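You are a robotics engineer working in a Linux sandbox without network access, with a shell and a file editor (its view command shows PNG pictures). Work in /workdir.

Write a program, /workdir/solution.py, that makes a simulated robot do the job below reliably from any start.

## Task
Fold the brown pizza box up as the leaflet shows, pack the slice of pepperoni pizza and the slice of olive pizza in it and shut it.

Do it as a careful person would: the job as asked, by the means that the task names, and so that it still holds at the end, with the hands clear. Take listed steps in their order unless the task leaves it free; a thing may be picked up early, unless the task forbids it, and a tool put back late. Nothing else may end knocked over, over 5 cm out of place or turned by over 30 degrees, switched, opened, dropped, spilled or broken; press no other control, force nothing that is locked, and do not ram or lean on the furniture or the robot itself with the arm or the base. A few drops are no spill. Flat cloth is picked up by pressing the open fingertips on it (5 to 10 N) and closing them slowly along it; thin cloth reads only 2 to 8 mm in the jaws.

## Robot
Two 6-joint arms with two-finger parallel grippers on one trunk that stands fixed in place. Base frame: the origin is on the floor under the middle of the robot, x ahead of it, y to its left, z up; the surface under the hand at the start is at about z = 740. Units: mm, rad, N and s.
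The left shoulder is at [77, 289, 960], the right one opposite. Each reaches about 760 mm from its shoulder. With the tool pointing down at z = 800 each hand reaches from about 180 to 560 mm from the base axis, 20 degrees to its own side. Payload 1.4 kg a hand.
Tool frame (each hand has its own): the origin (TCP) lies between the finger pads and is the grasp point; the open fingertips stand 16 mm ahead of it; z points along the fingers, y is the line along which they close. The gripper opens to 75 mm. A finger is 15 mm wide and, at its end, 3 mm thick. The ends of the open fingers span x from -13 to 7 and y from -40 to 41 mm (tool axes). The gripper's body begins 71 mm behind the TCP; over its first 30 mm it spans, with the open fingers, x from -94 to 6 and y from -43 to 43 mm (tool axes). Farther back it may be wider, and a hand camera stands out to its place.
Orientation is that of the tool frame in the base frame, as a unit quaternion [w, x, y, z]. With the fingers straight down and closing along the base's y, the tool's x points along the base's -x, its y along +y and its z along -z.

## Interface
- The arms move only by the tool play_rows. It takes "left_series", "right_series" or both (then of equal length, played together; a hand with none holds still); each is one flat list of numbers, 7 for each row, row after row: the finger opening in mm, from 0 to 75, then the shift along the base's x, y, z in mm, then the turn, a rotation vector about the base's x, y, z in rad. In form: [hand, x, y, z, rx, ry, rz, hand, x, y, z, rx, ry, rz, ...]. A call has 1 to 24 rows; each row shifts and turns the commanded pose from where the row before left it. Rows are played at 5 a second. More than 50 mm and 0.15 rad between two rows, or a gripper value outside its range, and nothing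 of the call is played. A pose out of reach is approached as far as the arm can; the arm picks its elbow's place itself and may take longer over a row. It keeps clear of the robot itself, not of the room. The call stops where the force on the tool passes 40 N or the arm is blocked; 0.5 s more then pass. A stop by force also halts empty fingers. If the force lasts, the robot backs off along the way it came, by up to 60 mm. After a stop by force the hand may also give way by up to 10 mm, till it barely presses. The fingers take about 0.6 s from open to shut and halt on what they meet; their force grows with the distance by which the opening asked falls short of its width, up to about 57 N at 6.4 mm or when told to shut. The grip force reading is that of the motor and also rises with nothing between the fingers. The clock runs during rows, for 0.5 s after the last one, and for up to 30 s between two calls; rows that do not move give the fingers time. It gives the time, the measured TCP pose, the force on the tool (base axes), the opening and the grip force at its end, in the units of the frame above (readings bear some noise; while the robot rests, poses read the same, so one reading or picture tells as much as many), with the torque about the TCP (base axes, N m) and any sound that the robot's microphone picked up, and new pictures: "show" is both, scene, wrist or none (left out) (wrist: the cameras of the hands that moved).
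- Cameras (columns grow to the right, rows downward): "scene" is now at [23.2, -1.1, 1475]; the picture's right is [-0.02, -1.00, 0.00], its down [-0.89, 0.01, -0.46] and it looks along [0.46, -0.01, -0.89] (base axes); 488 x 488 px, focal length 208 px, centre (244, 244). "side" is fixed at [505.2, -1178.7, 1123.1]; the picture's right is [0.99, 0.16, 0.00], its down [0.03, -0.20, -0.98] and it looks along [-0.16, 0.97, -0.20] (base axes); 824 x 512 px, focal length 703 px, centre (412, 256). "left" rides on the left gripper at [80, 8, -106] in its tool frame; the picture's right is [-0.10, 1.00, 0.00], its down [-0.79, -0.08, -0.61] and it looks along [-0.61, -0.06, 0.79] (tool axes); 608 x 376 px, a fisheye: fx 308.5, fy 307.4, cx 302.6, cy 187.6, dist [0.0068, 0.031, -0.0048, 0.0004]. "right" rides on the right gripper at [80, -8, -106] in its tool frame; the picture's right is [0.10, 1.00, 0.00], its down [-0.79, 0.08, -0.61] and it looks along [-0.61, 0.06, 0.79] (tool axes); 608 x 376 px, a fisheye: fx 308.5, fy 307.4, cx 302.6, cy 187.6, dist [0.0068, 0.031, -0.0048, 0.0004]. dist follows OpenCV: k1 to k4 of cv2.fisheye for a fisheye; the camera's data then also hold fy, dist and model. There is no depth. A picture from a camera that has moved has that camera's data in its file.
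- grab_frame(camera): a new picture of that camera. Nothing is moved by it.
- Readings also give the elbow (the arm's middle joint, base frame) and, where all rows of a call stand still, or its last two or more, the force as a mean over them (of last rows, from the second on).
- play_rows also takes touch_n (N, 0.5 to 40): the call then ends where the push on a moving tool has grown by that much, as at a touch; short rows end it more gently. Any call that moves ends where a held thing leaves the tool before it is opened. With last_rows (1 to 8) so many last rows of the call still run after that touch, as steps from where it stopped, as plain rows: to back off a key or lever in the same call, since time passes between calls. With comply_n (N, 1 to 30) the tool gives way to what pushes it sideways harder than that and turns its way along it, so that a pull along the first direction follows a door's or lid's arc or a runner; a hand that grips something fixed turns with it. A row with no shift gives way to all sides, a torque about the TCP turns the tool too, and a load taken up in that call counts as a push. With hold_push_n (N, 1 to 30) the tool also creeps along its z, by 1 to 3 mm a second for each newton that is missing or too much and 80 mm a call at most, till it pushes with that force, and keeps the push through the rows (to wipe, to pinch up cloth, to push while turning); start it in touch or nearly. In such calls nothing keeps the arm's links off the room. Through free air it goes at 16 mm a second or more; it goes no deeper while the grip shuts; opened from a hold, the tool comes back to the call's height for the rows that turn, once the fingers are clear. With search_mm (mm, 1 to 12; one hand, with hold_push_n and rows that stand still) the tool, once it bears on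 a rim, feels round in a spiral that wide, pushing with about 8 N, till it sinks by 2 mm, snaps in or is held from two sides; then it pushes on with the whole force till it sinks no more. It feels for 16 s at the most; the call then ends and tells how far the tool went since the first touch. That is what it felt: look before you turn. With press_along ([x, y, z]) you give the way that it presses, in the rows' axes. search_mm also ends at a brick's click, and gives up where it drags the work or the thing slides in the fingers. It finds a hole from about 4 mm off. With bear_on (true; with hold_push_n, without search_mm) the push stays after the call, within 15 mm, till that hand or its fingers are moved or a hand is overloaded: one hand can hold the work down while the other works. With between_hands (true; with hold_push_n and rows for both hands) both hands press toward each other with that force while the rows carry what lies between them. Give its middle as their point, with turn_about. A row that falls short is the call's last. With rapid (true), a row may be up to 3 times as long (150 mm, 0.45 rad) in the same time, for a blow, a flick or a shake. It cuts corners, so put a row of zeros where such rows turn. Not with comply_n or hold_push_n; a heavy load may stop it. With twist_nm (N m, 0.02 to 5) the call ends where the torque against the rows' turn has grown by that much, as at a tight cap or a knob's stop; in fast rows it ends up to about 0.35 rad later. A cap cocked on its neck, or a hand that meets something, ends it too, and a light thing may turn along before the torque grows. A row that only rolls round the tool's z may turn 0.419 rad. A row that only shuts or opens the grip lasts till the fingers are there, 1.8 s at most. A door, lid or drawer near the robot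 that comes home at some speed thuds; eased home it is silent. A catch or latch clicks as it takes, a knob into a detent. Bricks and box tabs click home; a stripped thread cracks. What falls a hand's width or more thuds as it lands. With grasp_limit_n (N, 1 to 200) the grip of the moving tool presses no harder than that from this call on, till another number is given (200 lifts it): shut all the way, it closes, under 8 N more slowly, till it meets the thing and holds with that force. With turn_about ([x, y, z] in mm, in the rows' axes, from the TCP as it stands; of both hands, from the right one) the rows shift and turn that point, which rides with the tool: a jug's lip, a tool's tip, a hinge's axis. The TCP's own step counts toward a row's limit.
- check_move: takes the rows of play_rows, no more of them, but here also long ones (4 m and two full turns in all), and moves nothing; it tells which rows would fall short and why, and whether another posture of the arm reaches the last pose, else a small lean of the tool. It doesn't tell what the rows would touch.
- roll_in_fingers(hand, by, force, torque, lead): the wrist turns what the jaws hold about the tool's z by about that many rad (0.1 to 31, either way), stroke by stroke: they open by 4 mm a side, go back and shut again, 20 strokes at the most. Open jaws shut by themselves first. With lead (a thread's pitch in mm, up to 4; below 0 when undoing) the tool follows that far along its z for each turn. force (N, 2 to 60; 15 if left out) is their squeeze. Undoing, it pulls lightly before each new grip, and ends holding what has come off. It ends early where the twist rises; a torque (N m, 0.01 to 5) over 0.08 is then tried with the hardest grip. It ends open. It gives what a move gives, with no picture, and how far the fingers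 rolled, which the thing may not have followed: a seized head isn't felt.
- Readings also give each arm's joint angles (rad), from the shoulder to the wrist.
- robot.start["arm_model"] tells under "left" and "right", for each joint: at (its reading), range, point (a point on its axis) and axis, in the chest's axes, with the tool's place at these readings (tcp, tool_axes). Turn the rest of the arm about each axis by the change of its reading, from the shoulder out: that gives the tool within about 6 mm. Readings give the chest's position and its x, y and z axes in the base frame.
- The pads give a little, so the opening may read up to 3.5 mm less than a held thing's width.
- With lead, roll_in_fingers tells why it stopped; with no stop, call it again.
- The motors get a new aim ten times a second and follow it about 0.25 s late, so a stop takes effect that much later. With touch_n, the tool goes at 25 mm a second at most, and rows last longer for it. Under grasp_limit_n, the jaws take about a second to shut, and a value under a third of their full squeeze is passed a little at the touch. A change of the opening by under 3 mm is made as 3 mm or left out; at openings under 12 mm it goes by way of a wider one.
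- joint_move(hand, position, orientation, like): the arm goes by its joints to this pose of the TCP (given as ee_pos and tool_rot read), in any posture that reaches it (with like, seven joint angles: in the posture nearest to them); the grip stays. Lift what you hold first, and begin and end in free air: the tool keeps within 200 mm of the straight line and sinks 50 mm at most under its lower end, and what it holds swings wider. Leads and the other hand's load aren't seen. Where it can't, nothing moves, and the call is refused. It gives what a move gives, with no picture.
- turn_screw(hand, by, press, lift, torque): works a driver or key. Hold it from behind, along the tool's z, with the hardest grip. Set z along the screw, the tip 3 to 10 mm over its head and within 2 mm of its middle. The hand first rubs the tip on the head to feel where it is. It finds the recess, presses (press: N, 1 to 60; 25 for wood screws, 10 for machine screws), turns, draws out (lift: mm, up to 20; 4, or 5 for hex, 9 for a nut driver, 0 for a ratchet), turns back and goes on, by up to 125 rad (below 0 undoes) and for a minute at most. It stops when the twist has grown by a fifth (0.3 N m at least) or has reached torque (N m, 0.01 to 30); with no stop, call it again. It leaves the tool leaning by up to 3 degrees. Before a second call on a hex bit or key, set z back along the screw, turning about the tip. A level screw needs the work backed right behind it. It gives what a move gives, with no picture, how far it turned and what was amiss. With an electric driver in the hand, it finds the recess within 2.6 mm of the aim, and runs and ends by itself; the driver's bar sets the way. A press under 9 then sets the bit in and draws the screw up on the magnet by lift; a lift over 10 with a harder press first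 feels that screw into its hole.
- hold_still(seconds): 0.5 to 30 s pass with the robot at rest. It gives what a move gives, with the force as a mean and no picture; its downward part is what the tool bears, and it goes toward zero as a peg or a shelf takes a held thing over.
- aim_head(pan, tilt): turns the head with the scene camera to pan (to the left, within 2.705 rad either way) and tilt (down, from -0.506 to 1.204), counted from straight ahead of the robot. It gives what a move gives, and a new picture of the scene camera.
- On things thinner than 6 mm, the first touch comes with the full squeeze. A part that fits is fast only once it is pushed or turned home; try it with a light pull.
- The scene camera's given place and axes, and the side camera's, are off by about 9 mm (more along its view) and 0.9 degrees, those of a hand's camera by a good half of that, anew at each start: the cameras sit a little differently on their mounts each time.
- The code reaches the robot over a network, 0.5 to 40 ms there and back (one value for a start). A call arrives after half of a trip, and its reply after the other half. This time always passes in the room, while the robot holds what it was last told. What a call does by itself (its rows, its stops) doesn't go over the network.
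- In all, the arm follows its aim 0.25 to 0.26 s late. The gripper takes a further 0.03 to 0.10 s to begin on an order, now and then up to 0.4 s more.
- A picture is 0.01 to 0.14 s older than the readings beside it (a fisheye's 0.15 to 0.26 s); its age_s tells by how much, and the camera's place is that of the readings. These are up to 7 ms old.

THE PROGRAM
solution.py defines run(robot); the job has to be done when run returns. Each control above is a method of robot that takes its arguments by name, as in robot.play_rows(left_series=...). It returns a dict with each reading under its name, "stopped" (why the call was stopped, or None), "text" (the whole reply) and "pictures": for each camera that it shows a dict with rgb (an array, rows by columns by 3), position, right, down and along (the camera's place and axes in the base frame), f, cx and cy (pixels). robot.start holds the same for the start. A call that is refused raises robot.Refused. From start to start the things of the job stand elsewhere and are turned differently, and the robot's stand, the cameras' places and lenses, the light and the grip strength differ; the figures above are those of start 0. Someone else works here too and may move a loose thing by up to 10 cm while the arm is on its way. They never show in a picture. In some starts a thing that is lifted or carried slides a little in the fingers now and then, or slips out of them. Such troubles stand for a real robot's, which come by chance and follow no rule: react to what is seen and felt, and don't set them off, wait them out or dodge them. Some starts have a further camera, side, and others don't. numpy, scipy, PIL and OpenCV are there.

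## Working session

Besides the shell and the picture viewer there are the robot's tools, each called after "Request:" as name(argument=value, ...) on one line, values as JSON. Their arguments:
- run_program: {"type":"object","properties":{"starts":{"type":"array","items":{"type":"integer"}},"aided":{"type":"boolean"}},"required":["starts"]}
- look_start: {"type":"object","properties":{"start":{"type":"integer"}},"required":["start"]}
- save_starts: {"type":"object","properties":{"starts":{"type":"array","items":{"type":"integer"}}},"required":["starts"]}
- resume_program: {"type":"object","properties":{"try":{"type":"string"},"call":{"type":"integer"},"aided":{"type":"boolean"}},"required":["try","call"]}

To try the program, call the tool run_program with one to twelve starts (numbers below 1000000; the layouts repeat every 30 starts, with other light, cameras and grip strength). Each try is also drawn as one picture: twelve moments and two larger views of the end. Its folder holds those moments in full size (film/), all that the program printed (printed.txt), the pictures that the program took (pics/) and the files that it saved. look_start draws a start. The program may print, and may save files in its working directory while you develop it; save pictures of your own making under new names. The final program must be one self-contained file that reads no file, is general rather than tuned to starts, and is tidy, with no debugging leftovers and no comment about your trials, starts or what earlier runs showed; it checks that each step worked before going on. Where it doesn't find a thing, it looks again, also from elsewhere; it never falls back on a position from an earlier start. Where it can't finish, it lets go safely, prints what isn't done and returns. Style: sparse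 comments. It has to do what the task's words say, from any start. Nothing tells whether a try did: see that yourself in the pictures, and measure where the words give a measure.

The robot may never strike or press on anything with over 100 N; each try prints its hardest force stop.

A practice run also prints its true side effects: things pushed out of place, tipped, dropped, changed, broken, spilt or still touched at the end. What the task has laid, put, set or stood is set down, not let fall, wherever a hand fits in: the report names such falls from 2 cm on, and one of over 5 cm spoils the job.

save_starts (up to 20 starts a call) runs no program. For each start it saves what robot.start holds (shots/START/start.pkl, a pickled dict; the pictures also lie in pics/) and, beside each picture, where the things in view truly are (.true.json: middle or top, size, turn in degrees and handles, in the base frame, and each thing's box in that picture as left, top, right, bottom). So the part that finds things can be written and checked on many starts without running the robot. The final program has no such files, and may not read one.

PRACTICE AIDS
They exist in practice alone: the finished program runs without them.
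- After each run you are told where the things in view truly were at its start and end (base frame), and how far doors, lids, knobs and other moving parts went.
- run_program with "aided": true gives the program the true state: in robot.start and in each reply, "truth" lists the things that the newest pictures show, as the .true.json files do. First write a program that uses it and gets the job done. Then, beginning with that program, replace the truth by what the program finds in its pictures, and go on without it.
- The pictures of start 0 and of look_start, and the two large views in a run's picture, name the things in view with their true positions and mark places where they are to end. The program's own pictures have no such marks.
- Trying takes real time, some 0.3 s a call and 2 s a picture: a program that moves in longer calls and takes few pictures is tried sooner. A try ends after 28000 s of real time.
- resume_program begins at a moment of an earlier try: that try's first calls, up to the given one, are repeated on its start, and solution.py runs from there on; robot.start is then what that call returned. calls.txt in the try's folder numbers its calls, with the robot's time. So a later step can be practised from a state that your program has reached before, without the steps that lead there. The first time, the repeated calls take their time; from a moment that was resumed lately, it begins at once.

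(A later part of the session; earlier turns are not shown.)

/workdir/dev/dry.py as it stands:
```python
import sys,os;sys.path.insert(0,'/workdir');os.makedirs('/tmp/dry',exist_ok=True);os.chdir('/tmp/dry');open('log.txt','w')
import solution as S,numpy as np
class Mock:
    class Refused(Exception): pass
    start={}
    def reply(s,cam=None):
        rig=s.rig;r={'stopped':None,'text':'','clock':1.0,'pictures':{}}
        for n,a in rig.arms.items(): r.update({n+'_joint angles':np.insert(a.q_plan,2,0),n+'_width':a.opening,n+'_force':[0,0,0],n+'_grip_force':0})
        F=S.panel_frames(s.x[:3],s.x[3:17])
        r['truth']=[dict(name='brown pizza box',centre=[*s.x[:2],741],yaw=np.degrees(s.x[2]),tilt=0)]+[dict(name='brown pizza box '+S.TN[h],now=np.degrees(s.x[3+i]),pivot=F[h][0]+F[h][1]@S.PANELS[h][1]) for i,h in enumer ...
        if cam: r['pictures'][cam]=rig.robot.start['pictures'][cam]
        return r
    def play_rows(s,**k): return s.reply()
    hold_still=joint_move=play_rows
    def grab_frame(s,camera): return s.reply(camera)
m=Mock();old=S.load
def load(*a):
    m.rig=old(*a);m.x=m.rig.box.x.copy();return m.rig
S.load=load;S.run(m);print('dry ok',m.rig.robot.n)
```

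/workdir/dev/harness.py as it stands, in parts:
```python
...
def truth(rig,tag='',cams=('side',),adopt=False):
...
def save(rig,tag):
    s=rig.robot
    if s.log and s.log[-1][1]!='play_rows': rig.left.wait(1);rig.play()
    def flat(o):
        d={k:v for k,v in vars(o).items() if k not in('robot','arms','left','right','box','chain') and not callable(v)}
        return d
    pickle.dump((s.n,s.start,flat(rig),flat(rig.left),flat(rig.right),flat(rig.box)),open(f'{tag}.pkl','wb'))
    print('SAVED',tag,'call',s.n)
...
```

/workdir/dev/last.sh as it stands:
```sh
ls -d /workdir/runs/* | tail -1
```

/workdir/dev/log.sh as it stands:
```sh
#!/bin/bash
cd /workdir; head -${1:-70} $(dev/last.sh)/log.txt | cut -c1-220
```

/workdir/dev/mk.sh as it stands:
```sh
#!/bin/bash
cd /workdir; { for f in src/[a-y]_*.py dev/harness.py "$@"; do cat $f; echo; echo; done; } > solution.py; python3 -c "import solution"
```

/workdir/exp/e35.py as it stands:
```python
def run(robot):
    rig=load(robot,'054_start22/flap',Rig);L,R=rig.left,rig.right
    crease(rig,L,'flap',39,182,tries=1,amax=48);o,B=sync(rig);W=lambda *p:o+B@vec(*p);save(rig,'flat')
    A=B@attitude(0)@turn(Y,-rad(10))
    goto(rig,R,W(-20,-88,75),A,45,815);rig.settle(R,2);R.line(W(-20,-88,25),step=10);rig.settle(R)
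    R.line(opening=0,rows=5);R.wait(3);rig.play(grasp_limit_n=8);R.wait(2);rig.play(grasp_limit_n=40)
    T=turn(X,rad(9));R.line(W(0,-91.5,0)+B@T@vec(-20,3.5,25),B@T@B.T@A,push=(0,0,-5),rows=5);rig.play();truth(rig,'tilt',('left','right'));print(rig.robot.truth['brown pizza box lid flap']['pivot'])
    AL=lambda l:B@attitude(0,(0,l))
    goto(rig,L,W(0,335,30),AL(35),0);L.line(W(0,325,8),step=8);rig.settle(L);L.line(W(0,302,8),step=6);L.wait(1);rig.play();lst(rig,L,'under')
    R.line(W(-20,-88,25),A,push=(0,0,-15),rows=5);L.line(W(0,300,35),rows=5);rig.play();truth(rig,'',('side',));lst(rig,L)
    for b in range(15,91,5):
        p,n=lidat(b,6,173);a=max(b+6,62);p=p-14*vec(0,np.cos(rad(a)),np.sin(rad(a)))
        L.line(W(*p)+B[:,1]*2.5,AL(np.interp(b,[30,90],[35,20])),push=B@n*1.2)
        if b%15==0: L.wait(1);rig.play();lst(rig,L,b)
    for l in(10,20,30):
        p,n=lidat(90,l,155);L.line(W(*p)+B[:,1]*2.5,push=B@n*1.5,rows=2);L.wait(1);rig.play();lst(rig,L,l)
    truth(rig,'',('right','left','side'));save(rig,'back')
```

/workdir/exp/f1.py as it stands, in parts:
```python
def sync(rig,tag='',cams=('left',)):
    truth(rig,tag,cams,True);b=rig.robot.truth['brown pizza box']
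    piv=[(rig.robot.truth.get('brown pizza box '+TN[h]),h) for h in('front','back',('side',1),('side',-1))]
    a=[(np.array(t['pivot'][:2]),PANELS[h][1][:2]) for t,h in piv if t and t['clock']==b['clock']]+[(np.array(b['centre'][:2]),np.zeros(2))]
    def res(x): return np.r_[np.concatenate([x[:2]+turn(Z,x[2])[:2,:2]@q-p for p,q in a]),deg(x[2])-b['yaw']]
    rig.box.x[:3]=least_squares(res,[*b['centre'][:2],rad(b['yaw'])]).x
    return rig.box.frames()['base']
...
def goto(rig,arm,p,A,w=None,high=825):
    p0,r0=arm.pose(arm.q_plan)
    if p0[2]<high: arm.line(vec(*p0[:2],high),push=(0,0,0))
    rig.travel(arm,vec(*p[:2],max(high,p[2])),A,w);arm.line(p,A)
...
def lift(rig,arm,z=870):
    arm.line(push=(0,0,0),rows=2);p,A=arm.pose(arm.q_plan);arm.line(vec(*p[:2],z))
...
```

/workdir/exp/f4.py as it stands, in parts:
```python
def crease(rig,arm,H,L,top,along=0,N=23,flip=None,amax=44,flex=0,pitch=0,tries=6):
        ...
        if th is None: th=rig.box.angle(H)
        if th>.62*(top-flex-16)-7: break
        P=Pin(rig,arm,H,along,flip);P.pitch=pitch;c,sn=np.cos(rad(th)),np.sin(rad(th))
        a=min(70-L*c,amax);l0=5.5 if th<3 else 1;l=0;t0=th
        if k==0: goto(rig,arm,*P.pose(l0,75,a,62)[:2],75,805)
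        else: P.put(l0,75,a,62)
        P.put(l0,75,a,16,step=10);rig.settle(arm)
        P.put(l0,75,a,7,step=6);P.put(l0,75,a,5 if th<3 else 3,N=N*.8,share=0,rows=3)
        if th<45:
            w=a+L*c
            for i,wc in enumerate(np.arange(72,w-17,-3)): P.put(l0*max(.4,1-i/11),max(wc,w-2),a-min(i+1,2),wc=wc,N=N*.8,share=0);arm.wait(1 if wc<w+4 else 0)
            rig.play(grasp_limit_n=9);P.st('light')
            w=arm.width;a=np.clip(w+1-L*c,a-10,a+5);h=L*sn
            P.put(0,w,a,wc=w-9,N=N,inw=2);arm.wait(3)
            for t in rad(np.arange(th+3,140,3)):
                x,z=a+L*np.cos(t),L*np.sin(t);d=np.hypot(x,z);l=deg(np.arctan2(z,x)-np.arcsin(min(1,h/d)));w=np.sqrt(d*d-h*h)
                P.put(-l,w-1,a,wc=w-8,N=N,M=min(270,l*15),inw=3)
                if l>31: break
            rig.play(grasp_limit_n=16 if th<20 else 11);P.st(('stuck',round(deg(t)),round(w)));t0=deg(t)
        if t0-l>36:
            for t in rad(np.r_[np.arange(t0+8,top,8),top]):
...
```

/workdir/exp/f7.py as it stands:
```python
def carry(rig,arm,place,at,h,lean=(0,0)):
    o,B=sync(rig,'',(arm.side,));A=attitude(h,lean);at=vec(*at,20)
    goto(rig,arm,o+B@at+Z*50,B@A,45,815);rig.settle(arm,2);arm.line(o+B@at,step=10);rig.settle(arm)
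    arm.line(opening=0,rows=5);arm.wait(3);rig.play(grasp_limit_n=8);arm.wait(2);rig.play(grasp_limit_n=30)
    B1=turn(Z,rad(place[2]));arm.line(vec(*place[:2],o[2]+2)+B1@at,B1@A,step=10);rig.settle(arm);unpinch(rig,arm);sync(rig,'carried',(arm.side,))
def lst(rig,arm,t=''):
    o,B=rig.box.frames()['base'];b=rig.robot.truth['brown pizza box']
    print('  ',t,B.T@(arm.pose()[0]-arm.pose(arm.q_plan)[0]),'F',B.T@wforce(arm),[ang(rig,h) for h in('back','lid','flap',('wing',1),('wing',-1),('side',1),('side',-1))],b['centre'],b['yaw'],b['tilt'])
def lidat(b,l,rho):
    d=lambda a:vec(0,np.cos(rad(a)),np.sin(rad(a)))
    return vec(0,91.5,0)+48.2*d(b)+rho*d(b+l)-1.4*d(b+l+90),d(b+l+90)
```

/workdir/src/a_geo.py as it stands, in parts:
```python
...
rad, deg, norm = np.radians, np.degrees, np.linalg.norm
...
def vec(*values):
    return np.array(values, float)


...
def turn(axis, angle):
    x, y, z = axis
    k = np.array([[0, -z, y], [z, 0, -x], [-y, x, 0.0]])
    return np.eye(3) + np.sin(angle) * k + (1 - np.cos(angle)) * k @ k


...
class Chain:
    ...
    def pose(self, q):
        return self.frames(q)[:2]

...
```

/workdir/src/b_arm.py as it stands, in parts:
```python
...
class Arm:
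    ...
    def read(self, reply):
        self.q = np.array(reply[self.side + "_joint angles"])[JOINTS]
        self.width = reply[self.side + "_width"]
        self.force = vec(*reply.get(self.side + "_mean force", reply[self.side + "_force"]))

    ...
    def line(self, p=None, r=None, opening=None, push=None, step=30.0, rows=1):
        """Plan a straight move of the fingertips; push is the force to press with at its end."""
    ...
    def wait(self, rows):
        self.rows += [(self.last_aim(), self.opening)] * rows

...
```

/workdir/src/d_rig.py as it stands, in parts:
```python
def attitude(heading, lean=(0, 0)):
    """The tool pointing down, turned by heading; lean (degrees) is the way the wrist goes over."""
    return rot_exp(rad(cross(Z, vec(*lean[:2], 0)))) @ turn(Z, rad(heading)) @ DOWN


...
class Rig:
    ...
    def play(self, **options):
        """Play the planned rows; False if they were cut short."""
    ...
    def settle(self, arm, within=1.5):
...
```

Request:
resume_program(try="054_start22", call=468, aided=true)

```text
start 22: the program ran to its end; ended at 831 s after 36 calls; force stops 0; side effects: pizza box front is still touched; pizza box inner is still touched; pizza box lid is still touched; picture: runs/055_start22/film.png
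truly, at the start (base frame, mm): brown pizza box middle [331.0, 124.0, 741.0], turned 3.0 degrees; slice of pepperoni pizza middle [505.0, -343.0, 761.0], turned -105.0 degrees; brown pizza box inside top [330.0, 125.0, 743.0], turned 3.0 degrees; slice of olive pizza middle [513.0, -236.0, 761.0], turned 77.0 degrees; brown pizza box front wall middle [336.0, 8.0, 741.0], turned to -0.0 degrees (shut 90.0, open 0.0); brown pizza box left side middle [220.0, 119.0, 741.0], turned to 0.0 degrees (shut 90.0, open 0.0); brown pizza box wall top middle [337.0, -19.0, 741.0], turned to -0.0 degrees (shut 90.0, open 0.0); brown pizza box left front ear middle [225.0, 1.0, 741.0], turned to -0.0 degrees (shut 90.0, open 0.0); brown pizza box right side middle [441.0, 129.0, 741.0], turned to 0.0 degrees (shut 90.0, open 0.0); wooden serving board middle [509.0, -290.0, 746.0], turned -5.0 degrees; brown pizza box inner wall middle [338.0, -46.0, 741.0], turned to 0.0 degrees (shut 90.0, open 0.0); brown pizza box back wall middle [325.0, 239.0, 741.0], turned to -0.0 degrees (shut 90.0, open 0.0); brown pizza box right front ear middle [446.0, 11.0, 741.0], turned to -0.0 degrees (shut 90.0, open 0.0); brown pizza box left back ear middle [215.0, 234.0, 741.0], turned to 0.0 degrees (shut 90.0, open 0.0); brown pizza box right back ear middle [436.0, 244.0, 741.0], turned to 0.0 degrees (shut 90.0, open 0.0); brown pizza box lid middle [320.0, 350.0, 741.0], turned to 0.0 degrees (shut 90.0, open 0.0)
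truly, at the end (base frame, mm): brown pizza box middle [396.0, 74.0, 741.0], turned -1.0 degrees; slice of pepperoni pizza middle [505.0, -343.0, 761.0], turned -105.0 degrees; brown pizza box inside top [396.0, 76.0, 743.0], turned -1.0 degrees; slice of olive pizza middle [513.0, -236.0, 761.0], turned 77.0 degrees; brown pizza box inner wall middle [395.0, -11.0, 766.0], turned to 89.7 degrees (shut 90.0, open 0.0); brown pizza box wall top middle [395.0, -13.0, 789.0], turned to 90.9 degrees (shut 90.0, open 0.0); brown pizza box front wall middle [395.0, -17.0, 766.0], turned to 90.5 degrees (shut 90.0, open 0.0); brown pizza box lid flap middle [396.0, 64.0, 922.0], turned to 93.9 degrees (shut 90.0, open 0.0); brown pizza box left front ear middle [337.0, -13.0, 766.0], turned to 89.9 degrees (shut 90.0, open 0.0); brown pizza box lid middle [397.0, 126.0, 862.0], turned to 42.2 degrees (shut 90.0, open 0.0); brown pizza box left side middle [309.0, 76.0, 766.0], turned to 89.3 degrees (shut 90.0, open 0.0); brown pizza box left lid wing middle [315.0, 110.0, 854.0], turned to 91.5 degrees (shut 90.0, open 0.0); brown pizza box right lid wing middle [485.0, 109.0, 855.0], turned to 70.7 degrees (shut 90.0, open 0.0); brown pizza box right side middle [483.0, 73.0, 766.0], turned to 89.5 degrees (shut 90.0, open 0.0); brown pizza box left back ear middle [337.0, 164.0, 766.0], turned to 88.9 degrees (shut 90.0, open 0.0); brown pizza box back wall middle [397.0, 170.0, 765.0], turned to 80.8 degrees (shut 90.0, open 0.0)
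truly, parts that move: brown pizza box front wall turns from 90 (shut) to 0 (open) degrees: -0 at the start, -0 to 90.5 on the way, 90.5 at the end; brown pizza box left side turns from 90 (shut) to 0 (open) degrees: 0 at the start, 0 to 89.3 on the way, 89.3 at the end; brown pizza box wall top turns from 90 (shut) to 0 (open) degrees: -0 at the start, -0 to 90.9 on the way, 90.9 at the end; brown pizza box left front ear turns from 90 (shut) to 0 (open) degrees: -0 at the start, -0 to 90 on the way, 89.9 at the end; brown pizza box right side turns from 90 (shut) to 0 (open) degrees: 0 at the start, 0 to 89.5 on the way, 89.5 at the end; brown pizza box inner wall turns from 90 (shut) to 0 (open) degrees: 0 at the start, 0 to 90.1 on the way, 89.7 at the end; brown pizza box back wall turns from 90 (shut) to 0 (open) degrees: -0 at the start, -1.8 to 80.8 on the way, 80.8 at the end; brown pizza box right front ear turns from 90 (shut) to 0 (open) degrees: -0 at the start, -0 to 90 on the way, 89.9 at the end
```

```bash
cd /workdir && dev/log.sh 90 | sed 's/ front=.*inner[=?0-9]*//;s/ s+.*be+[=?0-9]*//;s/ s-.*be-[=?0-9]*//' | cut -c1-170
```

```text
T 469 784s stroke: box [397.0, 75.0, 742.0] -2.0 t0 front? top=90 inner? flap=78 w+=71 w-=92
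   ('swept', 182, 22) pin [-50.1   6.1] out [-24.6   6.4] lean -0.8 w 23.0 g 0.9 F [  0.5 -26.7] ang 172.0 [397.0, 75.0, 742.0] -2.0 0
T 475 795s : box [397.0, 75.0, 742.0] -2.0 t0 front? top? inner=89 flap=172 w+=71 w-=92
T 477 798s : box [398.0, 80.0, 742.0] -2.0 t0 front? top? inner=89 flap=95 w+=71 w-=92
SAVED flat call 478
T 486 812s tilt: box [396.0, 74.0, 754.0] -1.0 t8 back=-2 lid=-1 flap=95 w+=71 w-=92
[401.0, 385.0, 786.0]
   under [-2.1 -1.3 -1.4] F [ 0.5 -1.1 -0.5] [None, -0.8, 93.9, 70.7, 91.5, 89.5, 89.2] [396.0, 74.0, 754.0] -1.0 8
T 491 819s : box [396.0, 74.0, 741.0] -1.0 t0 back? lid=6 flap=94 w+=71 w-=92
    [-1.7 -0.1 -2.5] F [-0.  -1.1  0.4] [None, 5.9, 93.9, 70.7, 91.5, 89.5, 89.3] [396.0, 74.0, 741.0] -1.0 0
   15 [ 1.  -0.6  5.1] F [ 0.3 -1.   1.8] [None, 9.6, 93.9, 70.7, 91.5, 89.5, 89.3] [396.0, 74.0, 742.0] -1.0 0
   30 [1.7 1.7 2.2] F [-1.  -2.5  1.2] [None, 14.2, 93.9, 70.7, 91.5, 89.5, 89.3] [396.0, 74.0, 741.0] -1.0 0
   45 [ 1.  -6.   5.2] F [-1.3 -0.5  0.2] [None, 30.4, 93.9, 70.7, 91.5, 89.5, 89.3] [396.0, 74.0, 742.0] -1.0 0
   60 [ 1.6 -6.4  1.8] F [-0.5 -0.7 -1.3] [None, 37.3, 93.9, 70.7, 91.5, 89.5, 89.3] [396.0, 74.0, 742.0] -1.0 0
   75 [ 2.  -5.4  0.1] F [-0.1 -0.7 -1.3] [None, 41.0, 93.9, 70.7, 91.5, 89.5, 89.3] [396.0, 74.0, 741.0] -1.0 0
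   90 [ 2.2 -5.8 -0.2] F [-0.2 -1.1 -2.6] [None, 42.2, 93.9, 70.7, 91.5, 89.5, 89.3] [396.0, 74.0, 741.0] -1.0 0
   10 [-1.  -6.1 -0.1] F [-0.4 -1.5 -3.3] [None, 42.3, 93.9, 70.7, 91.5, 89.5, 89.3] [396.0, 74.0, 741.0] -1.0 0
   20 [-3.7 -6.4 -2.4] F [ 0.6 -0.7 -1.1] [None, 42.3, 93.9, 70.7, 91.5, 89.5, 89.3] [396.0, 74.0, 741.0] -1.0 0
   30 [-2.7 -6.2 -0.3] F [-0.1 -1.4 -4.1] [None, 42.2, 93.9, 70.7, 91.5, 89.5, 89.3] [396.0, 74.0, 741.0] -1.0 0
T 503 830s : box [396.0, 74.0, 741.0] -1.0 t0 back=81 lid=42 flap=94 w+=71 w-=92
SAVED back call 504
```

```bash
cd /workdir
cat > exp/e36.py <<'E'
def run(robot):
    rig=load(robot,'055_start22/back',Rig);L,R=rig.left,rig.right
    o,B=sync(rig,'',('side',));W=lambda *p:o+B@vec(*p)
    AL=lambda l:B@attitude(0,(0,l))
    def putA(z,l,w,N=0,**k):
        c=vec(0,np.cos(rad(l)),np.sin(rad(l)));R.line(W(-20,-93,z)+B@c*w/2,B@attitude(0,(0,-l))@turn(Y,-rad(10)),w,push=B@vec(0,0,-N),**k)
    putA(25,0,22,rows=3);putA(42,0,22,rows=3);putA(43,40,22);rig.play();lst(rig,R,'rolled');putA(43,40,12,rows=2);putA(43,40,12,8,rows=3);rig.play(grasp_limit_n=10);lst(rig,R,'ridge')
    for l in(35,42,50,58,66,72,76,80,84,88,90):
        p,n=lidat(90,l,150);L.line(W(*p)+B[:,1]*2.5,AL(15),push=B@(n*2-Y*1.5),rows=2);L.wait(1);rig.play();lst(rig,L,l)
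        if l in(66,80): truth(rig,'',('right','left','side'))
        if l==66: save(rig,'l66')
    for N in(5,10):
        L.line(push=B@vec(0,-1,-N),rows=2);L.wait(1);rig.play();lst(rig,L,N)
    truth(rig,'',('right','left','side'));lift(rig,L,850);lift(rig,R,850);rig.play();truth(rig,'',('right','left','side'));save(rig,'shut')
E
dev/mk.sh exp/f[1-7].py exp/e36.py && python3 dev/dry.py 2>&1 | tail -3
cat > dev/log2.sh <<'E'
#!/bin/bash
/workdir/dev/log.sh 90 | sed 's/ front[=?].*inner[=?0-9]*//;s/ s+.*be+[=?0-9]*//;s/ s-.*be-[=?0-9]*//' | cut -c1-170
E
chmod +x dev/log2.sh
```

```text
dry ok 535
```

Request:
resume_program(try="055_start22", call=504, aided=true)

```text
start 22: the program ran to its end; ended at 853 s after 31 calls; force stops 0; side effects: pizza box lid is still touched; picture: runs/056_start22/film.png
truly, at the start (base frame, mm): brown pizza box middle [331.0, 124.0, 741.0], turned 3.0 degrees; slice of pepperoni pizza middle [505.0, -343.0, 761.0], turned -105.0 degrees; brown pizza box inside top [330.0, 125.0, 743.0], turned 3.0 degrees; slice of olive pizza middle [513.0, -236.0, 761.0], turned 77.0 degrees; brown pizza box front wall middle [336.0, 8.0, 741.0], turned to -0.0 degrees (shut 90.0, open 0.0); brown pizza box left side middle [220.0, 119.0, 741.0], turned to 0.0 degrees (shut 90.0, open 0.0); brown pizza box wall top middle [337.0, -19.0, 741.0], turned to -0.0 degrees (shut 90.0, open 0.0); brown pizza box left front ear middle [225.0, 1.0, 741.0], turned to -0.0 degrees (shut 90.0, open 0.0); brown pizza box right side middle [441.0, 129.0, 741.0], turned to 0.0 degrees (shut 90.0, open 0.0); wooden serving board middle [509.0, -290.0, 746.0], turned -5.0 degrees; brown pizza box inner wall middle [338.0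, -46.0, 741.0], turned to 0.0 degrees (shut 90.0, open 0.0); brown pizza box back wall middle [325.0, 239.0, 741.0], turned to -0.0 degrees (shut 90.0, open 0.0); brown pizza box right front ear middle [446.0, 11.0, 741.0], turned to -0.0 degrees (shut 90.0, open 0.0); brown pizza box left back ear middle [215.0, 234.0, 741.0], turned to 0.0 degrees (shut 90.0, open 0.0); brown pizza box right back ear middle [436.0, 244.0, 741.0], turned to 0.0 degrees (shut 90.0, open 0.0); brown pizza box lid middle [320.0, 350.0, 741.0], turned to 0.0 degrees (shut 90.0, open 0.0)
truly, at the end (base frame, mm): brown pizza box middle [397.0, 72.0, 741.0], turned -1.0 degrees; slice of pepperoni pizza middle [505.0, -343.0, 761.0], turned -105.0 degrees; slice of olive pizza middle [513.0, -236.0, 761.0], turned 77.0 degrees; brown pizza box lid flap middle [396.0, 2.0, 838.0], turned to 95.2 degrees (shut 90.0, open 0.0); brown pizza box wall top middle [395.0, -17.0, 790.0], turned to 87.6 degrees (shut 90.0, open 0.0); brown pizza box lid middle [397.0, 88.0, 823.0], turned to 72.4 degrees (shut 90.0, open 0.0); brown pizza box front wall middle [395.0, -20.0, 766.0], turned to 89.4 degrees (shut 90.0, open 0.0); brown pizza box inner wall middle [395.0, -13.0, 766.0], turned to 91.5 degrees (shut 90.0, open 0.0); brown pizza box left front ear middle [338.0, -15.0, 766.0], turned to 89.6 degrees (shut 90.0, open 0.0); brown pizza box left lid wing middle [316.0, 79.0, 807.0], turned to 91.4 degrees (shut 90.0, open 0.0); brown pizza box right lid wing middle [498.0, 82.0, 823.0], turned to 4.1 degrees (shut 90.0, open 0.0); brown pizza box left side middle [310.0, 74.0, 766.0], turned to 89.3 degrees (shut 90.0, open 0.0); brown pizza box right side middle [484.0, 70.0, 766.0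], turned to 89.1 degrees (shut 90.0, open 0.0); brown pizza box back wall middle [399.0, 166.0, 766.0], turned to 84.8 degrees (shut 90.0, open 0.0); brown pizza box left back ear middle [339.0, 162.0, 766.0], turned to 89.2 degrees (shut 90.0, open 0.0); wooden serving board middle [509.0, -290.0, 746.0], turned -5.0 degrees
truly, parts that move: brown pizza box front wall turns from 90 (shut) to 0 (open) degrees: -0 at the start, -0 to 90.5 on the way, 89.4 at the end; brown pizza box left side turns from 90 (shut) to 0 (open) degrees: 0 at the start, 0 to 89.3 on the way, 89.3 at the end; brown pizza box wall top turns from 90 (shut) to 0 (open) degrees: -0 at the start, -0 to 90.9 on the way, 87.6 at the end; brown pizza box left front ear turns from 90 (shut) to 0 (open) degrees: -0 at the start, -0 to 89.6 on the way, 89.6 at the end; brown pizza box right side turns from 90 (shut) to 0 (open) degrees: 0 at the start, 0 to 89.5 on the way, 89.1 at the end; brown pizza box inner wall turns from 90 (shut) to 0 (open) degrees: 0 at the start, 0 to 91.6 on the way, 91.5 at the end; brown pizza box back wall turns from 90 (shut) to 0 (open) degrees: -0 at the start, -1.8 to 90.5 on the way, 84.8 at the end; brown pizza box right front ear turns from 90 (shut) to 0 (open) degrees: -0 at the start, -0 to 90 on the way, 89.6 at the end
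```

```bash
cd /workdir && dev/log2.sh; ls $(dev/last.sh)/v
```

```text
T 505 831s : box [396.0, 74.0, 741.0] -1.0 t0 back=81 lid=42 flap=94 w+=71 w-=92
   rolled [-1.1 -3.8 -3.3] F [ 0.2 -0.   2.7] [77.2, 46.1, 95.8, 70.7, 91.5, 89.5, 89.3] [396.0, 72.0, 742.0] -1.0 0
   ridge [-0.7 -2.9 -4.6] F [-0.2 -0.5 -6.2] [78.5, 45.3, 95.8, 70.7, 91.5, 89.5, 89.3] [397.0, 75.0, 741.0] -1.0 0
   35 [ -2.6 -13.9  -0.4] F [-0.6 -0.8 -2.8] [85.6, 45.1, 95.8, 70.7, 91.5, 89.5, 89.3] [397.0, 75.0, 741.0] -1.0 0
   42 [-2.8 -5.3  7.2] F [-0.  -4.  -8.1] [86.7, 45.7, 95.8, 68.5, 91.5, 89.1, 89.3] [397.0, 75.0, 742.0] -1.0 0
   50 [-2.8  4.  21.7] F [ -0.6  -7.6 -16.8] [87.4, 45.8, 95.7, 65.5, 91.5, 89.0, 89.3] [397.0, 75.0, 743.0] -1.0 1
   58 [-3.4  9.6 37.2] F [ -0.4 -10.  -22.3] [88.3, 46.1, 95.7, 61.1, 91.5, 88.9, 89.3] [397.0, 74.0, 745.0] -1.0 2
   66 [ -4.9 -10.   -5.9] F [ 0.2 -1.2 -3.6] [90.5, 69.5, 95.5, 14.7, 91.5, 89.1, 89.3] [397.0, 74.0, 741.0] -2.0 0
T 515 841s : box [397.0, 74.0, 741.0] -2.0 t0 back=90 lid=70 flap=96 w+=15 w-=92
SAVED l66 call 516
   72 [-5.3 -7.8 -0.4] F [ 0.2 -2.  -5.9] [90.5, 73.1, 95.4, 10.1, 91.5, 89.1, 89.3] [397.0, 74.0, 741.0] -2.0 0
   76 [-5.5 -8.1 -1.7] F [ 0.2 -1.8 -5.9] [90.5, 77.4, 96.0, 4.5, 91.5, 89.1, 89.3] [397.0, 74.0, 741.0] -2.0 0
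   80 [-5.7 -7.2 -0.7] F [ 0.1 -1.7 -5.9] [90.5, 80.8, 95.7, -0.8, 91.5, 89.1, 89.3] [397.0, 74.0, 741.0] -2.0 0
T 522 845s : box [397.0, 74.0, 741.0] -2.0 t0 back=90 lid=81 flap=96 w+=-1 w-=92
   84 [-5.7 -6.9 -0.8] F [-0.1 -1.5 -6. ] [90.5, 84.9, 95.3, -9.0, 91.5, 89.0, 89.3] [397.0, 74.0, 741.0] -2.0 0
   88 [-6.  -6.5 -1.8] F [ 0.  -1.3 -5.3] [90.5, 89.3, 95.3, -17.9, 91.5, 89.1, 89.3] [397.0, 74.0, 741.0] -2.0 0
   90 [-5.7 -6.6  3. ] F [ 0.3 -1.7 -6.3] [90.5, 89.5, 95.3, -18.4, 91.5, 89.1, 89.3] [397.0, 74.0, 741.0] -2.0 0
   5 [-6.  -5.6  1.9] F [ 0.3 -1.3 -8.9] [90.5, 89.5, 95.3, -18.5, 91.5, 89.1, 89.3] [397.0, 74.0, 741.0] -2.0 0
   10 [-5.3 -5.4  1.7] F [  0.3  -1.3 -13.5] [90.5, 89.5, 95.3, -18.5, 91.5, 89.1, 89.3] [397.0, 74.0, 741.0] -2.0 0
T 530 851s : box [397.0, 74.0, 741.0] -2.0 t0 back=90 lid=90 flap=95 w+=-18 w-=92
T 534 853s : box [397.0, 72.0, 741.0] -1.0 t0 back=85 lid=73 flap=95 w+=4 w-=92
SAVED shut call 535
0505_side_.png
0513_right_.png
0514_left_.png
0515_side_.png
0520_right_.png
0521_left_.png
0522_side_.png
0528_right_.png
0529_left_.png
0530_side_.png
0532_right_.png
0533_left_.png
0534_side_.png
```

```bash
cd /workdir
python3 - <<'E'
a=open('/workdir/exp/e35.py').read().replace("'054_start22/flap'","'055_start22/flat'").replace("crease(rig,L,'flap',39,182,tries=1,amax=48)","crease(rig,L,('wing',1),38,180,tries=1,amax=48)")
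b=open('/workdir/exp/e36.py').read().split('\n',2)[2].replace('lift(rig,L,850);lift(rig,R,850)','lift(rig,L,900);lift(rig,R,850)')
a=a.replace("        if b%15==0: L.wait(1);rig.play();lst(rig,L,b)","        if b%15==0: L.wait(1);rig.play();rig.robot.grab_frame(camera='right');lst(rig,L,b)")
open('/workdir/exp/e37.py','w').write(a+b)
E
dev/mk.sh exp/f[1-7].py exp/e37.py && python3 dev/dry.py 2>&1 | tail -3
```

```text
dry ok 548
```

Request:
resume_program(try="055_start22", call=478, aided=true)

```text
start 22: the program ran to its end; ended at 882 s after 81 calls; force stops 0; side effects: none; picture: runs/057_start22/film.png
truly, at the start (base frame, mm): brown pizza box middle [331.0, 124.0, 741.0], turned 3.0 degrees; slice of pepperoni pizza middle [505.0, -343.0, 761.0], turned -105.0 degrees; brown pizza box inside top [330.0, 125.0, 743.0], turned 3.0 degrees; slice of olive pizza middle [513.0, -236.0, 761.0], turned 77.0 degrees; brown pizza box front wall middle [336.0, 8.0, 741.0], turned to -0.0 degrees (shut 90.0, open 0.0); brown pizza box left side middle [220.0, 119.0, 741.0], turned to 0.0 degrees (shut 90.0, open 0.0); brown pizza box wall top middle [337.0, -19.0, 741.0], turned to -0.0 degrees (shut 90.0, open 0.0); brown pizza box left front ear middle [225.0, 1.0, 741.0], turned to -0.0 degrees (shut 90.0, open 0.0); brown pizza box right side middle [441.0, 129.0, 741.0], turned to 0.0 degrees (shut 90.0, open 0.0); wooden serving board middle [509.0, -290.0, 746.0], turned -5.0 degrees; brown pizza box inner wall middle [338.0, -46.0, 741.0], turned to 0.0 degrees (shut 90.0, open 0.0); brown pizza box back wall middle [325.0, 239.0, 741.0], turned to -0.0 degrees (shut 90.0, open 0.0); brown pizza box right front ear middle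 [446.0, 11.0, 741.0], turned to -0.0 degrees (shut 90.0, open 0.0); brown pizza box left back ear middle [215.0, 234.0, 741.0], turned to 0.0 degrees (shut 90.0, open 0.0); brown pizza box right back ear middle [436.0, 244.0, 741.0], turned to 0.0 degrees (shut 90.0, open 0.0); brown pizza box lid middle [320.0, 350.0, 741.0], turned to 0.0 degrees (shut 90.0, open 0.0)
truly, at the end (base frame, mm): brown pizza box middle [396.0, 70.0, 741.0], turned -2.0 degrees; slice of pepperoni pizza middle [505.0, -343.0, 761.0], turned -105.0 degrees; brown pizza box inside top [396.0, 72.0, 743.0], turned -2.0 degrees; slice of olive pizza middle [513.0, -236.0, 761.0], turned 77.0 degrees; brown pizza box wall top middle [393.0, -19.0, 790.0], turned to 88.7 degrees (shut 90.0, open 0.0); brown pizza box front wall middle [393.0, -22.0, 766.0], turned to 89.4 degrees (shut 90.0, open 0.0); brown pizza box inner wall middle [393.0, -15.0, 766.0], turned to 90.4 degrees (shut 90.0, open 0.0); brown pizza box left front ear middle [335.0, -16.0, 766.0], turned to 89.6 degrees (shut 90.0, open 0.0); brown pizza box lid flap middle [398.0, 131.0, 940.0], turned to 95.4 degrees (shut 90.0, open 0.0); brown pizza box left side middle [309.0, 73.0, 766.0], turned to 89.5 degrees (shut 90.0, open 0.0); brown pizza box lid middle [400.0, 171.0, 863.0], turned to 53.8 degrees (shut 90.0, open 0.0); brown pizza box left lid wing middle [317.0, 155.0, 861.0], turned to 91.4 degrees (shut 90.0, open 0.0); brown pizza box right lid wing middle [480.0, 149.0, 861.0], turned to 93.3 degrees (shut 90.0, open 0.0); brown pizza box right side middle [483.0, 67.0, 766.0], turned to 89.5 degrees (shut 90.0, open 0.0); brown pizza box left back ear middle [339.0, 161.0, 766.0], turned to 89.0 degrees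 (shut 90.0, open 0.0); brown pizza box right back ear middle [459.0, 157.0, 766.0], turned to 87.1 degrees (shut 90.0, open 0.0)
truly, parts that move: brown pizza box front wall turns from 90 (shut) to 0 (open) degrees: -0 at the start, -0 to 90.5 on the way, 89.4 at the end; brown pizza box left side turns from 90 (shut) to 0 (open) degrees: 0 at the start, 0 to 89.5 on the way, 89.5 at the end; brown pizza box wall top turns from 90 (shut) to 0 (open) degrees: -0 at the start, -0 to 90.8 on the way, 88.7 at the end; brown pizza box left front ear turns from 90 (shut) to 0 (open) degrees: -0 at the start, -0 to 90 on the way, 89.6 at the end; brown pizza box right side turns from 90 (shut) to 0 (open) degrees: 0 at the start, 0 to 89.5 on the way, 89.5 at the end; brown pizza box inner wall turns from 90 (shut) to 0 (open) degrees: 0 at the start, 0 to 90.5 on the way, 90.4 at the end; brown pizza box back wall turns from 90 (shut) to 0 (open) degrees: -0 at the start, -1.8 to 90.5 on the way, 85.6 at the end; brown pizza box right front ear turns from 90 (shut) to 0 (open) degrees: -0 at the start, -0 to 89.6 on the way, 89.6 at the end
```

```bash
cd /workdir && dev/log2.sh
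```

```text
T 479 799s stroke: box [398.0, 80.0, 742.0] -2.0 t0 flap=95 w+=71 w-=92
   ('swept', 180, 22) pin [-52.5   4.8] out [-27.2   5.1] lean -0.7 w 22.8 g 0.0 F [  1.4 -25.1] ang 172.0 [398.0, 80.0, 742.0] -2.0 0
T 486 814s : box [398.0, 80.0, 742.0] -2.0 t0 flap=95 w+=172 w-=92
T 488 818s : box [398.0, 80.0, 742.0] -2.0 t0 flap=95 w+=94 w-=92
SAVED flat call 489
T 500 833s tilt: box [398.0, 74.0, 754.0] -3.0 t8 back=-2 lid=-1 flap=95 w+=94 w-=92
[413.0, 385.0, 788.0]
   under [-0.1 -0.4 -0.4] F [ 0.6 -0.7 -0.4] [None, -1.7, 84.3, 93.5, 91.5, 89.5, 89.2] [397.0, 75.0, 755.0] -2.0 8
T 508 846s : box [398.0, 76.0, 742.0] -2.0 t0 back? lid=6 flap=84 w+=94 w-=92
    [ 1.2  0.2 -1.5] F [-0.1 -0.2  2. ] [None, 6.1, 84.3, 93.5, 91.5, 89.5, 89.3] [398.0, 76.0, 742.0] -2.0 0
   15 [ 1.  -1.2  3.5] F [ 0.  -0.3  2.8] [None, 9.6, 84.3, 93.5, 91.5, 89.5, 89.3] [398.0, 76.0, 742.0] -2.0 0
   30 [ 1.6 -1.   4.3] F [-0.4 -1.1  2. ] [None, 13.4, 84.3, 93.5, 91.5, 89.5, 89.3] [398.0, 76.0, 742.0] -2.0 0
   45 [ 1.2 -2.   6.3] F [-1.3 -1.3 -1.1] [None, 14.3, 84.3, 93.5, 91.5, 89.5, 89.3] [398.0, 76.0, 742.0] -2.0 0
   60 [ 0.7 -4.1  5.4] F [-0.4 -1.1 -2.5] [54.5, 13.7, 84.3, 93.4, 91.5, 89.5, 89.3] [398.0, 76.0, 742.0] -2.0 0
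   75 [-1.  -4.5  0.7] F [0.5 0.  0.4] [70.1, 12.3, 84.3, 93.4, 91.5, 89.5, 89.3] [398.0, 76.0, 742.0] -2.0 0
   90 [-0.8 -2.4  1.6] F [-0.  -1.2 -2.5] [85.4, 11.4, 84.3, 93.4, 91.5, 89.5, 89.3] [398.0, 76.0, 742.0] -2.0 0
   10 [-1.  -3.7  2.9] F [ 0.1 -1.9 -4.2] [89.1, 10.7, 84.3, 93.4, 91.5, 89.5, 89.3] [398.0, 76.0, 742.0] -2.0 0
   20 [-0.5 -3.   2.3] F [ 0.2 -1.8 -3.8] [90.5, 18.6, 84.3, 93.4, 91.5, 89.5, 89.3] [398.0, 76.0, 742.0] -2.0 0
   30 [-1.  -2.3  1.1] F [ 0.2 -2.  -4.3] [90.5, 28.7, 88.3, 93.4, 91.5, 89.5, 89.3] [398.0, 76.0, 742.0] -2.0 0
T 526 857s : box [398.0, 76.0, 742.0] -2.0 t0 back=90 lid=29 flap=88 w+=93 w-=92
SAVED back call 527
T 528 858s : box [398.0, 76.0, 742.0] -2.0 t0 back=90 lid=29 flap=88 w+=93 w-=92
   rolled [-1.4 -5.3 -5.7] F [-0.1 -0.5  3.2] [90.5, 27.7, 95.8, 93.4, 91.4, 89.5, 89.3] [397.0, 72.0, 741.0] -2.0 0
   ridge [-0.6 -5.  -7.5] F [-0.4 -0.3 -6.3] [90.5, 27.2, 95.8, 93.4, 91.4, 89.5, 89.3] [397.0, 71.0, 742.0] -2.0 0
   35 [  0.4 -11.4   3.7] F [-0.7 -1.1 -3.2] [90.5, 35.0, 95.8, 93.4, 91.4, 89.5, 89.3] [397.0, 71.0, 744.0] -2.0 1
   42 [-0.8 -8.9  2.5] F [-0.1 -2.7 -7.3] [90.5, 41.6, 95.7, 93.4, 91.4, 89.5, 89.3] [397.0, 71.0, 744.0] -2.0 1
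   50 [-0.3 -9.4  0.2] F [-0.1 -2.1 -6. ] [90.5, 50.5, 95.7, 93.4, 91.4, 89.5, 89.3] [397.0, 71.0, 744.0] -2.0 1
   58 [ 0.1 -8.2  0.3] F [-0.2 -2.3 -6.8] [90.5, 58.4, 95.6, 93.4, 91.4, 89.5, 89.3] [397.0, 71.0, 744.0] -2.0 1
   66 [ 0.3 -8.  -0.4] F [ 0.  -1.9 -5.5] [90.5, 66.7, 95.5, 93.4, 91.4, 89.5, 89.3] [397.0, 71.0, 744.0] -2.0 1
T 538 869s : box [397.0, 71.0, 744.0] -2.0 t1 back=90 lid=67 flap=96 w+=93 w-=91
SAVED l66 call 539
   72 [ 0.6 -7.3 -0.5] F [-0.2 -1.8 -6.1] [90.5, 72.8, 95.4, 93.4, 91.4, 89.5, 89.3] [397.0, 71.0, 744.0] -2.0 1
   76 [ 0.9 -5.2  5.3] F [-0.2 -2.7 -8.3] [90.5, 74.5, 95.6, 93.4, 91.4, 89.5, 89.3] [397.0, 71.0, 744.0] -2.0 1
   80 [ 1.2 -6.4 -1.5] F [-0.3 -2.  -7.1] [90.5, 81.4, 100.5, 93.4, 91.4, 89.4, 89.3] [397.0, 71.0, 743.0] -2.0 1
T 545 873s : box [397.0, 71.0, 743.0] -2.0 t1 back=90 lid=81 flap=100 w+=93 w-=91
   84 [ 1.1 -5.6  1.9] F [-0.1 -2.3 -7.7] [90.4, 84.2, 102.1, 93.4, 91.4, 89.4, 89.3] [397.0, 71.0, 743.0] -2.0 1
   88 [ 1.2 -3.9  4.4] F [-0.1 -2.5 -8.1] [89.4, 88.3, 105.0, 93.4, 91.4, 89.4, 89.3] [397.0, 71.0, 743.0] -2.0 1
   90 [ 1.  -2.5  5.5] F [-0.1 -2.7 -7.9] [88.2, 91.0, 102.6, 93.4, 91.4, 89.4, 89.3] [397.0, 71.0, 743.0] -2.0 1
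   5 [ 1.5 -2.4 -2.9] F [-0.4 -1.4 -8.4] [89.6, 92.7, 96.7, 93.4, 91.4, 89.5, 89.5] [397.0, 71.0, 743.0] -2.0 1
   10 [ 1.8 -1.6 -4.1] F [ -0.4  -1.4 -12.9] [89.8, 92.5, 97.0, 93.4, 91.4, 89.5, 89.5] [397.0, 71.0, 741.0] -2.0 0
T 553 879s : box [397.0, 71.0, 741.0] -2.0 t0 back=90 lid=92 flap=97 w+=93 w-=91
  [554 stopped] stopped in row 5 (right hand): the held thing left the tool; the commanded pose is now the meas of [7, 7] [398.8, 25.0, 853.5] [381.1, -24.4, 860.3]
T 558 882s : box [396.0, 70.0, 741.0] -2.0 t0 back? lid=56 flap=95 w+=93 w-=91
SAVED shut call 559
```

```bash
cd /workdir
sed -i "s/        if th<45:/        if 30<=th<45:\n            w=a+L*c;P.put(0,w,a,N=N,rows=3)\n        if th<45:/; s/for i,wc in enumerate(np.arange(72,w-17,-3))/for i,wc in enumerate(np.arange(72,w-17,-3) if th<30 else [])/; s/w=arm.width;a=np.clip(w+1-L\*c,a-10,a+5);h=L\*sn/w=arm.width;a=np.clip(w+1-L*c,a-10,a+5) if th<30 else a;h=L*sn/" exp/f4.py
cat >> exp/f7.py <<'E'
def servo(rig,arms,n=4,lim=7,within=1.5):
    rig.play()
    for _ in range(n):
        E={a:a.pose(a.q_plan)[0]-a.pose()[0] for a in arms}
        if max(norm(e) for e in E.values())<within: break
        for a,e in E.items(): a.line(push=np.r_[np.clip(a.push[:3]+e*vec(.17,.17,.35),-lim,lim),a.push[3:]]);a.wait(1)
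        rig.play()
def back_up(rig,L,R):
    o,B=sync(rig);W=lambda *p:o+B@vec(*p)
    A=B@attitude(0)@turn(Y,-rad(10))
    goto(rig,R,W(-20,-88,75),A,45,815);rig.settle(R,2);R.line(W(-20,-88,25),step=10);rig.settle(R)
    R.line(opening=0,rows=5);R.wait(3);rig.play(grasp_limit_n=8);R.wait(2);rig.play(grasp_limit_n=40)
    T=turn(X,rad(9));R.line(W(0,-91.5,0)+B@T@vec(-20,3.5,25),B@T@B.T@A,push=(0,0,-5),rows=5);rig.play();o,B=sync(rig,'tilt',('left','right'))
    AL=lambda l:B@attitude(0,(0,l))
    goto(rig,L,W(0,365,30),AL(35),0);L.line(W(0,335,8),step=8);rig.settle(L);L.line(W(0,306,8),step=6);L.wait(1);rig.play();lst(rig,L,'under')
    R.line(W(-20,-88,25),A,push=(0,0,-15),rows=5);L.line(W(0,300,35),rows=5);rig.play();truth(rig,'',('side',));lst(rig,L)
    for b in range(15,91,5):
        p,n=lidat(b,6,173);a=max(b+6,62);p=p-14*vec(0,np.cos(rad(a)),np.sin(rad(a)))
        L.line(W(*p)+B[:,1]*2.5,AL(np.interp(b,[30,90],[35,20])),push=B@n*1.2)
        if b%15==0: L.wait(1);rig.play();lst(rig,L,b)
    for l in(10,20,30):
        p,n=lidat(90,l,np.interp(l,[0,30],[155,110]));L.line(W(*p)+B[:,1]*2.5,AL(30),push=B@n*2,rows=2);L.wait(1);rig.play();lst(rig,L,l)
    truth(rig,'',('right','left','side'));save(rig,'back')
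E
cat > exp/e38.py <<'E'
def run(robot):
    rig=load(robot,'054_start22/w-',Rig);L,R=rig.left,rig.right
    crease(rig,L,('wing',1),38,180,tries=1,amax=48);crease(rig,L,'flap',39,115);save(rig,'flat')
    back_up(rig,L,R)
    o,B=sync(rig,'',('side',));W=lambda *p:o+B@vec(*p)
    AL=lambda l:B@attitude(0,(0,l))
    def putA(z,l,w,N=0,y=-93,**k):
        c=vec(0,np.cos(rad(l)),np.sin(rad(l)));R.line(W(-20,y,z)+B@c*w/2,B@attitude(0,(0,-l))@turn(Y,-rad(10)),w,push=B@vec(0,N,0),**k)
    putA(25,0,22,1,rows=3);putA(42,0,22,1,rows=3);putA(40,48,22,1);rig.play();lst(rig,R,'rolled')
    for l in(38,46,54,60):
        p,n=lidat(90,l,105);L.line(W(*p)+B[:,1]*2.5,AL(35),push=B@(n*2),rows=2);L.wait(1);rig.play();lst(rig,L,l)
    putA(45,48,22,y=-150);rig.play();lst(rig,L,'alone');truth(rig,'',('right','left','side'));save(rig,'l60')
E
dev/mk.sh exp/f[1-7].py exp/e38.py && python3 dev/dry.py 2>&1 | tail -3
```

```text
dry ok 517
```

Request:
resume_program(try="054_start22", call=445, aided=true)

```text
start 22: the program ran to its end; ended at 836 s after 70 calls; force stops 0; side effects: pizza box lid is still touched; picture: runs/058_start22/film.png
truly, at the start (base frame, mm): brown pizza box middle [331.0, 124.0, 741.0], turned 3.0 degrees; slice of pepperoni pizza middle [505.0, -343.0, 761.0], turned -105.0 degrees; brown pizza box inside top [330.0, 125.0, 743.0], turned 3.0 degrees; slice of olive pizza middle [513.0, -236.0, 761.0], turned 77.0 degrees; brown pizza box front wall middle [336.0, 8.0, 741.0], turned to -0.0 degrees (shut 90.0, open 0.0); brown pizza box left side middle [220.0, 119.0, 741.0], turned to 0.0 degrees (shut 90.0, open 0.0); brown pizza box wall top middle [337.0, -19.0, 741.0], turned to -0.0 degrees (shut 90.0, open 0.0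); brown pizza box left front ear middle [225.0, 1.0, 741.0], turned to -0.0 degrees (shut 90.0, open 0.0); brown pizza box right side middle [441.0, 129.0, 741.0], turned to 0.0 degrees (shut 90.0, open 0.0); wooden serving board middle [509.0, -290.0, 746.0], turned -5.0 degrees; brown pizza box inner wall middle [338.0, -46.0, 741.0], turned to 0.0 degrees (shut 90.0, open 0.0); brown pizza box back wall middle [325.0, 239.0, 741.0], turned to -0.0 degrees (shut 90.0, open 0.0); brown pizza box right front ear middle [446.0, 11.0, 741.0], turned to -0.0 degrees (shut 90.0, open 0.0); brown pizza box left back ear middle [215.0, 234.0, 741.0], turned to 0.0 degrees (shut 90.0, open 0.0); brown pizza box right back ear middle [436.0, 244.0, 741.0], turned to 0.0 degrees (shut 90.0, open 0.0); brown pizza box lid middle [320.0, 350.0, 741.0], turned to 0.0 degrees (shut 90.0, open 0.0)
truly, at the end (base frame, mm): brown pizza box middle [407.0, 66.0, 741.0], turned -6.0 degrees; slice of pepperoni pizza middle [505.0, -343.0, 761.0], turned -105.0 degrees; slice of olive pizza middle [513.0, -236.0, 761.0], turned 77.0 degrees; brown pizza box lid middle [409.0, 84.0, 837.0], turned to 56.5 degrees (shut 90.0, open 0.0); brown pizza box wall top middle [397.0, -22.0, 790.0], turned to 89.5 degrees (shut 90.0, open 0.0); brown pizza box front wall middle [397.0, -25.0, 766.0], turned to 89.4 degrees (shut 90.0, open 0.0); brown pizza box left lid wing middle [327.0, 81.0, 823.0], turned to 91.4 degrees (shut 90.0, open 0.0); brown pizza box inner wall middle [398.0, -18.0, 766.0], turned to 89.7 degrees (shut 90.0, open 0.0); brown pizza box left front ear middle [340.0, -16.0, 766.0], turned to 89.6 degrees (shut 90.0, open 0.0); brown pizza box lid flap middle [399.0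, -7.0, 880.0], turned to 42.1 degrees (shut 90.0, open 0.0); brown pizza box right lid wing middle [488.0, 62.0, 823.0], turned to 93.7 degrees (shut 90.0, open 0.0); brown pizza box back wall middle [417.0, 157.0, 766.0], turned to 90.5 degrees (shut 90.0, open 0.0); brown pizza box left side middle [321.0, 76.0, 766.0], turned to 89.3 degrees (shut 90.0, open 0.0); brown pizza box left back ear middle [358.0, 160.0, 766.0], turned to 90.1 degrees (shut 90.0, open 0.0); brown pizza box right back ear middle [476.0, 147.0, 766.0], turned to 90.0 degrees (shut 90.0, open 0.0); brown pizza box right side middle [493.0, 56.0, 766.0], turned to 89.5 degrees (shut 90.0, open 0.0)
truly, parts that move: brown pizza box front wall turns from 90 (shut) to 0 (open) degrees: -0 at the start, -0 to 90.5 on the way, 89.4 at the end; brown pizza box left side turns from 90 (shut) to 0 (open) degrees: 0 at the start, 0 to 89.3 on the way, 89.3 at the end; brown pizza box wall top turns from 90 (shut) to 0 (open) degrees: -0 at the start, -0 to 90.9 on the way, 89.5 at the end; brown pizza box left front ear turns from 90 (shut) to 0 (open) degrees: -0 at the start, -0 to 90 on the way, 89.6 at the end; brown pizza box right side turns from 90 (shut) to 0 (open) degrees: 0 at the start, 0 to 89.5 on the way, 89.5 at the end; brown pizza box inner wall turns from 90 (shut) to 0 (open) degrees: 0 at the start, 0 to 90.1 on the way, 89.7 at the end; brown pizza box back wall turns from 90 (shut) to 0 (open) degrees: -0 at the start, -0.6 to 90.5 on the way, 90.5 at the end; brown pizza box right front ear turns from 90 (shut) to 0 (open) degrees: -0 at the start, -0 to 89.9 on the way, 89.6 at the end
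```

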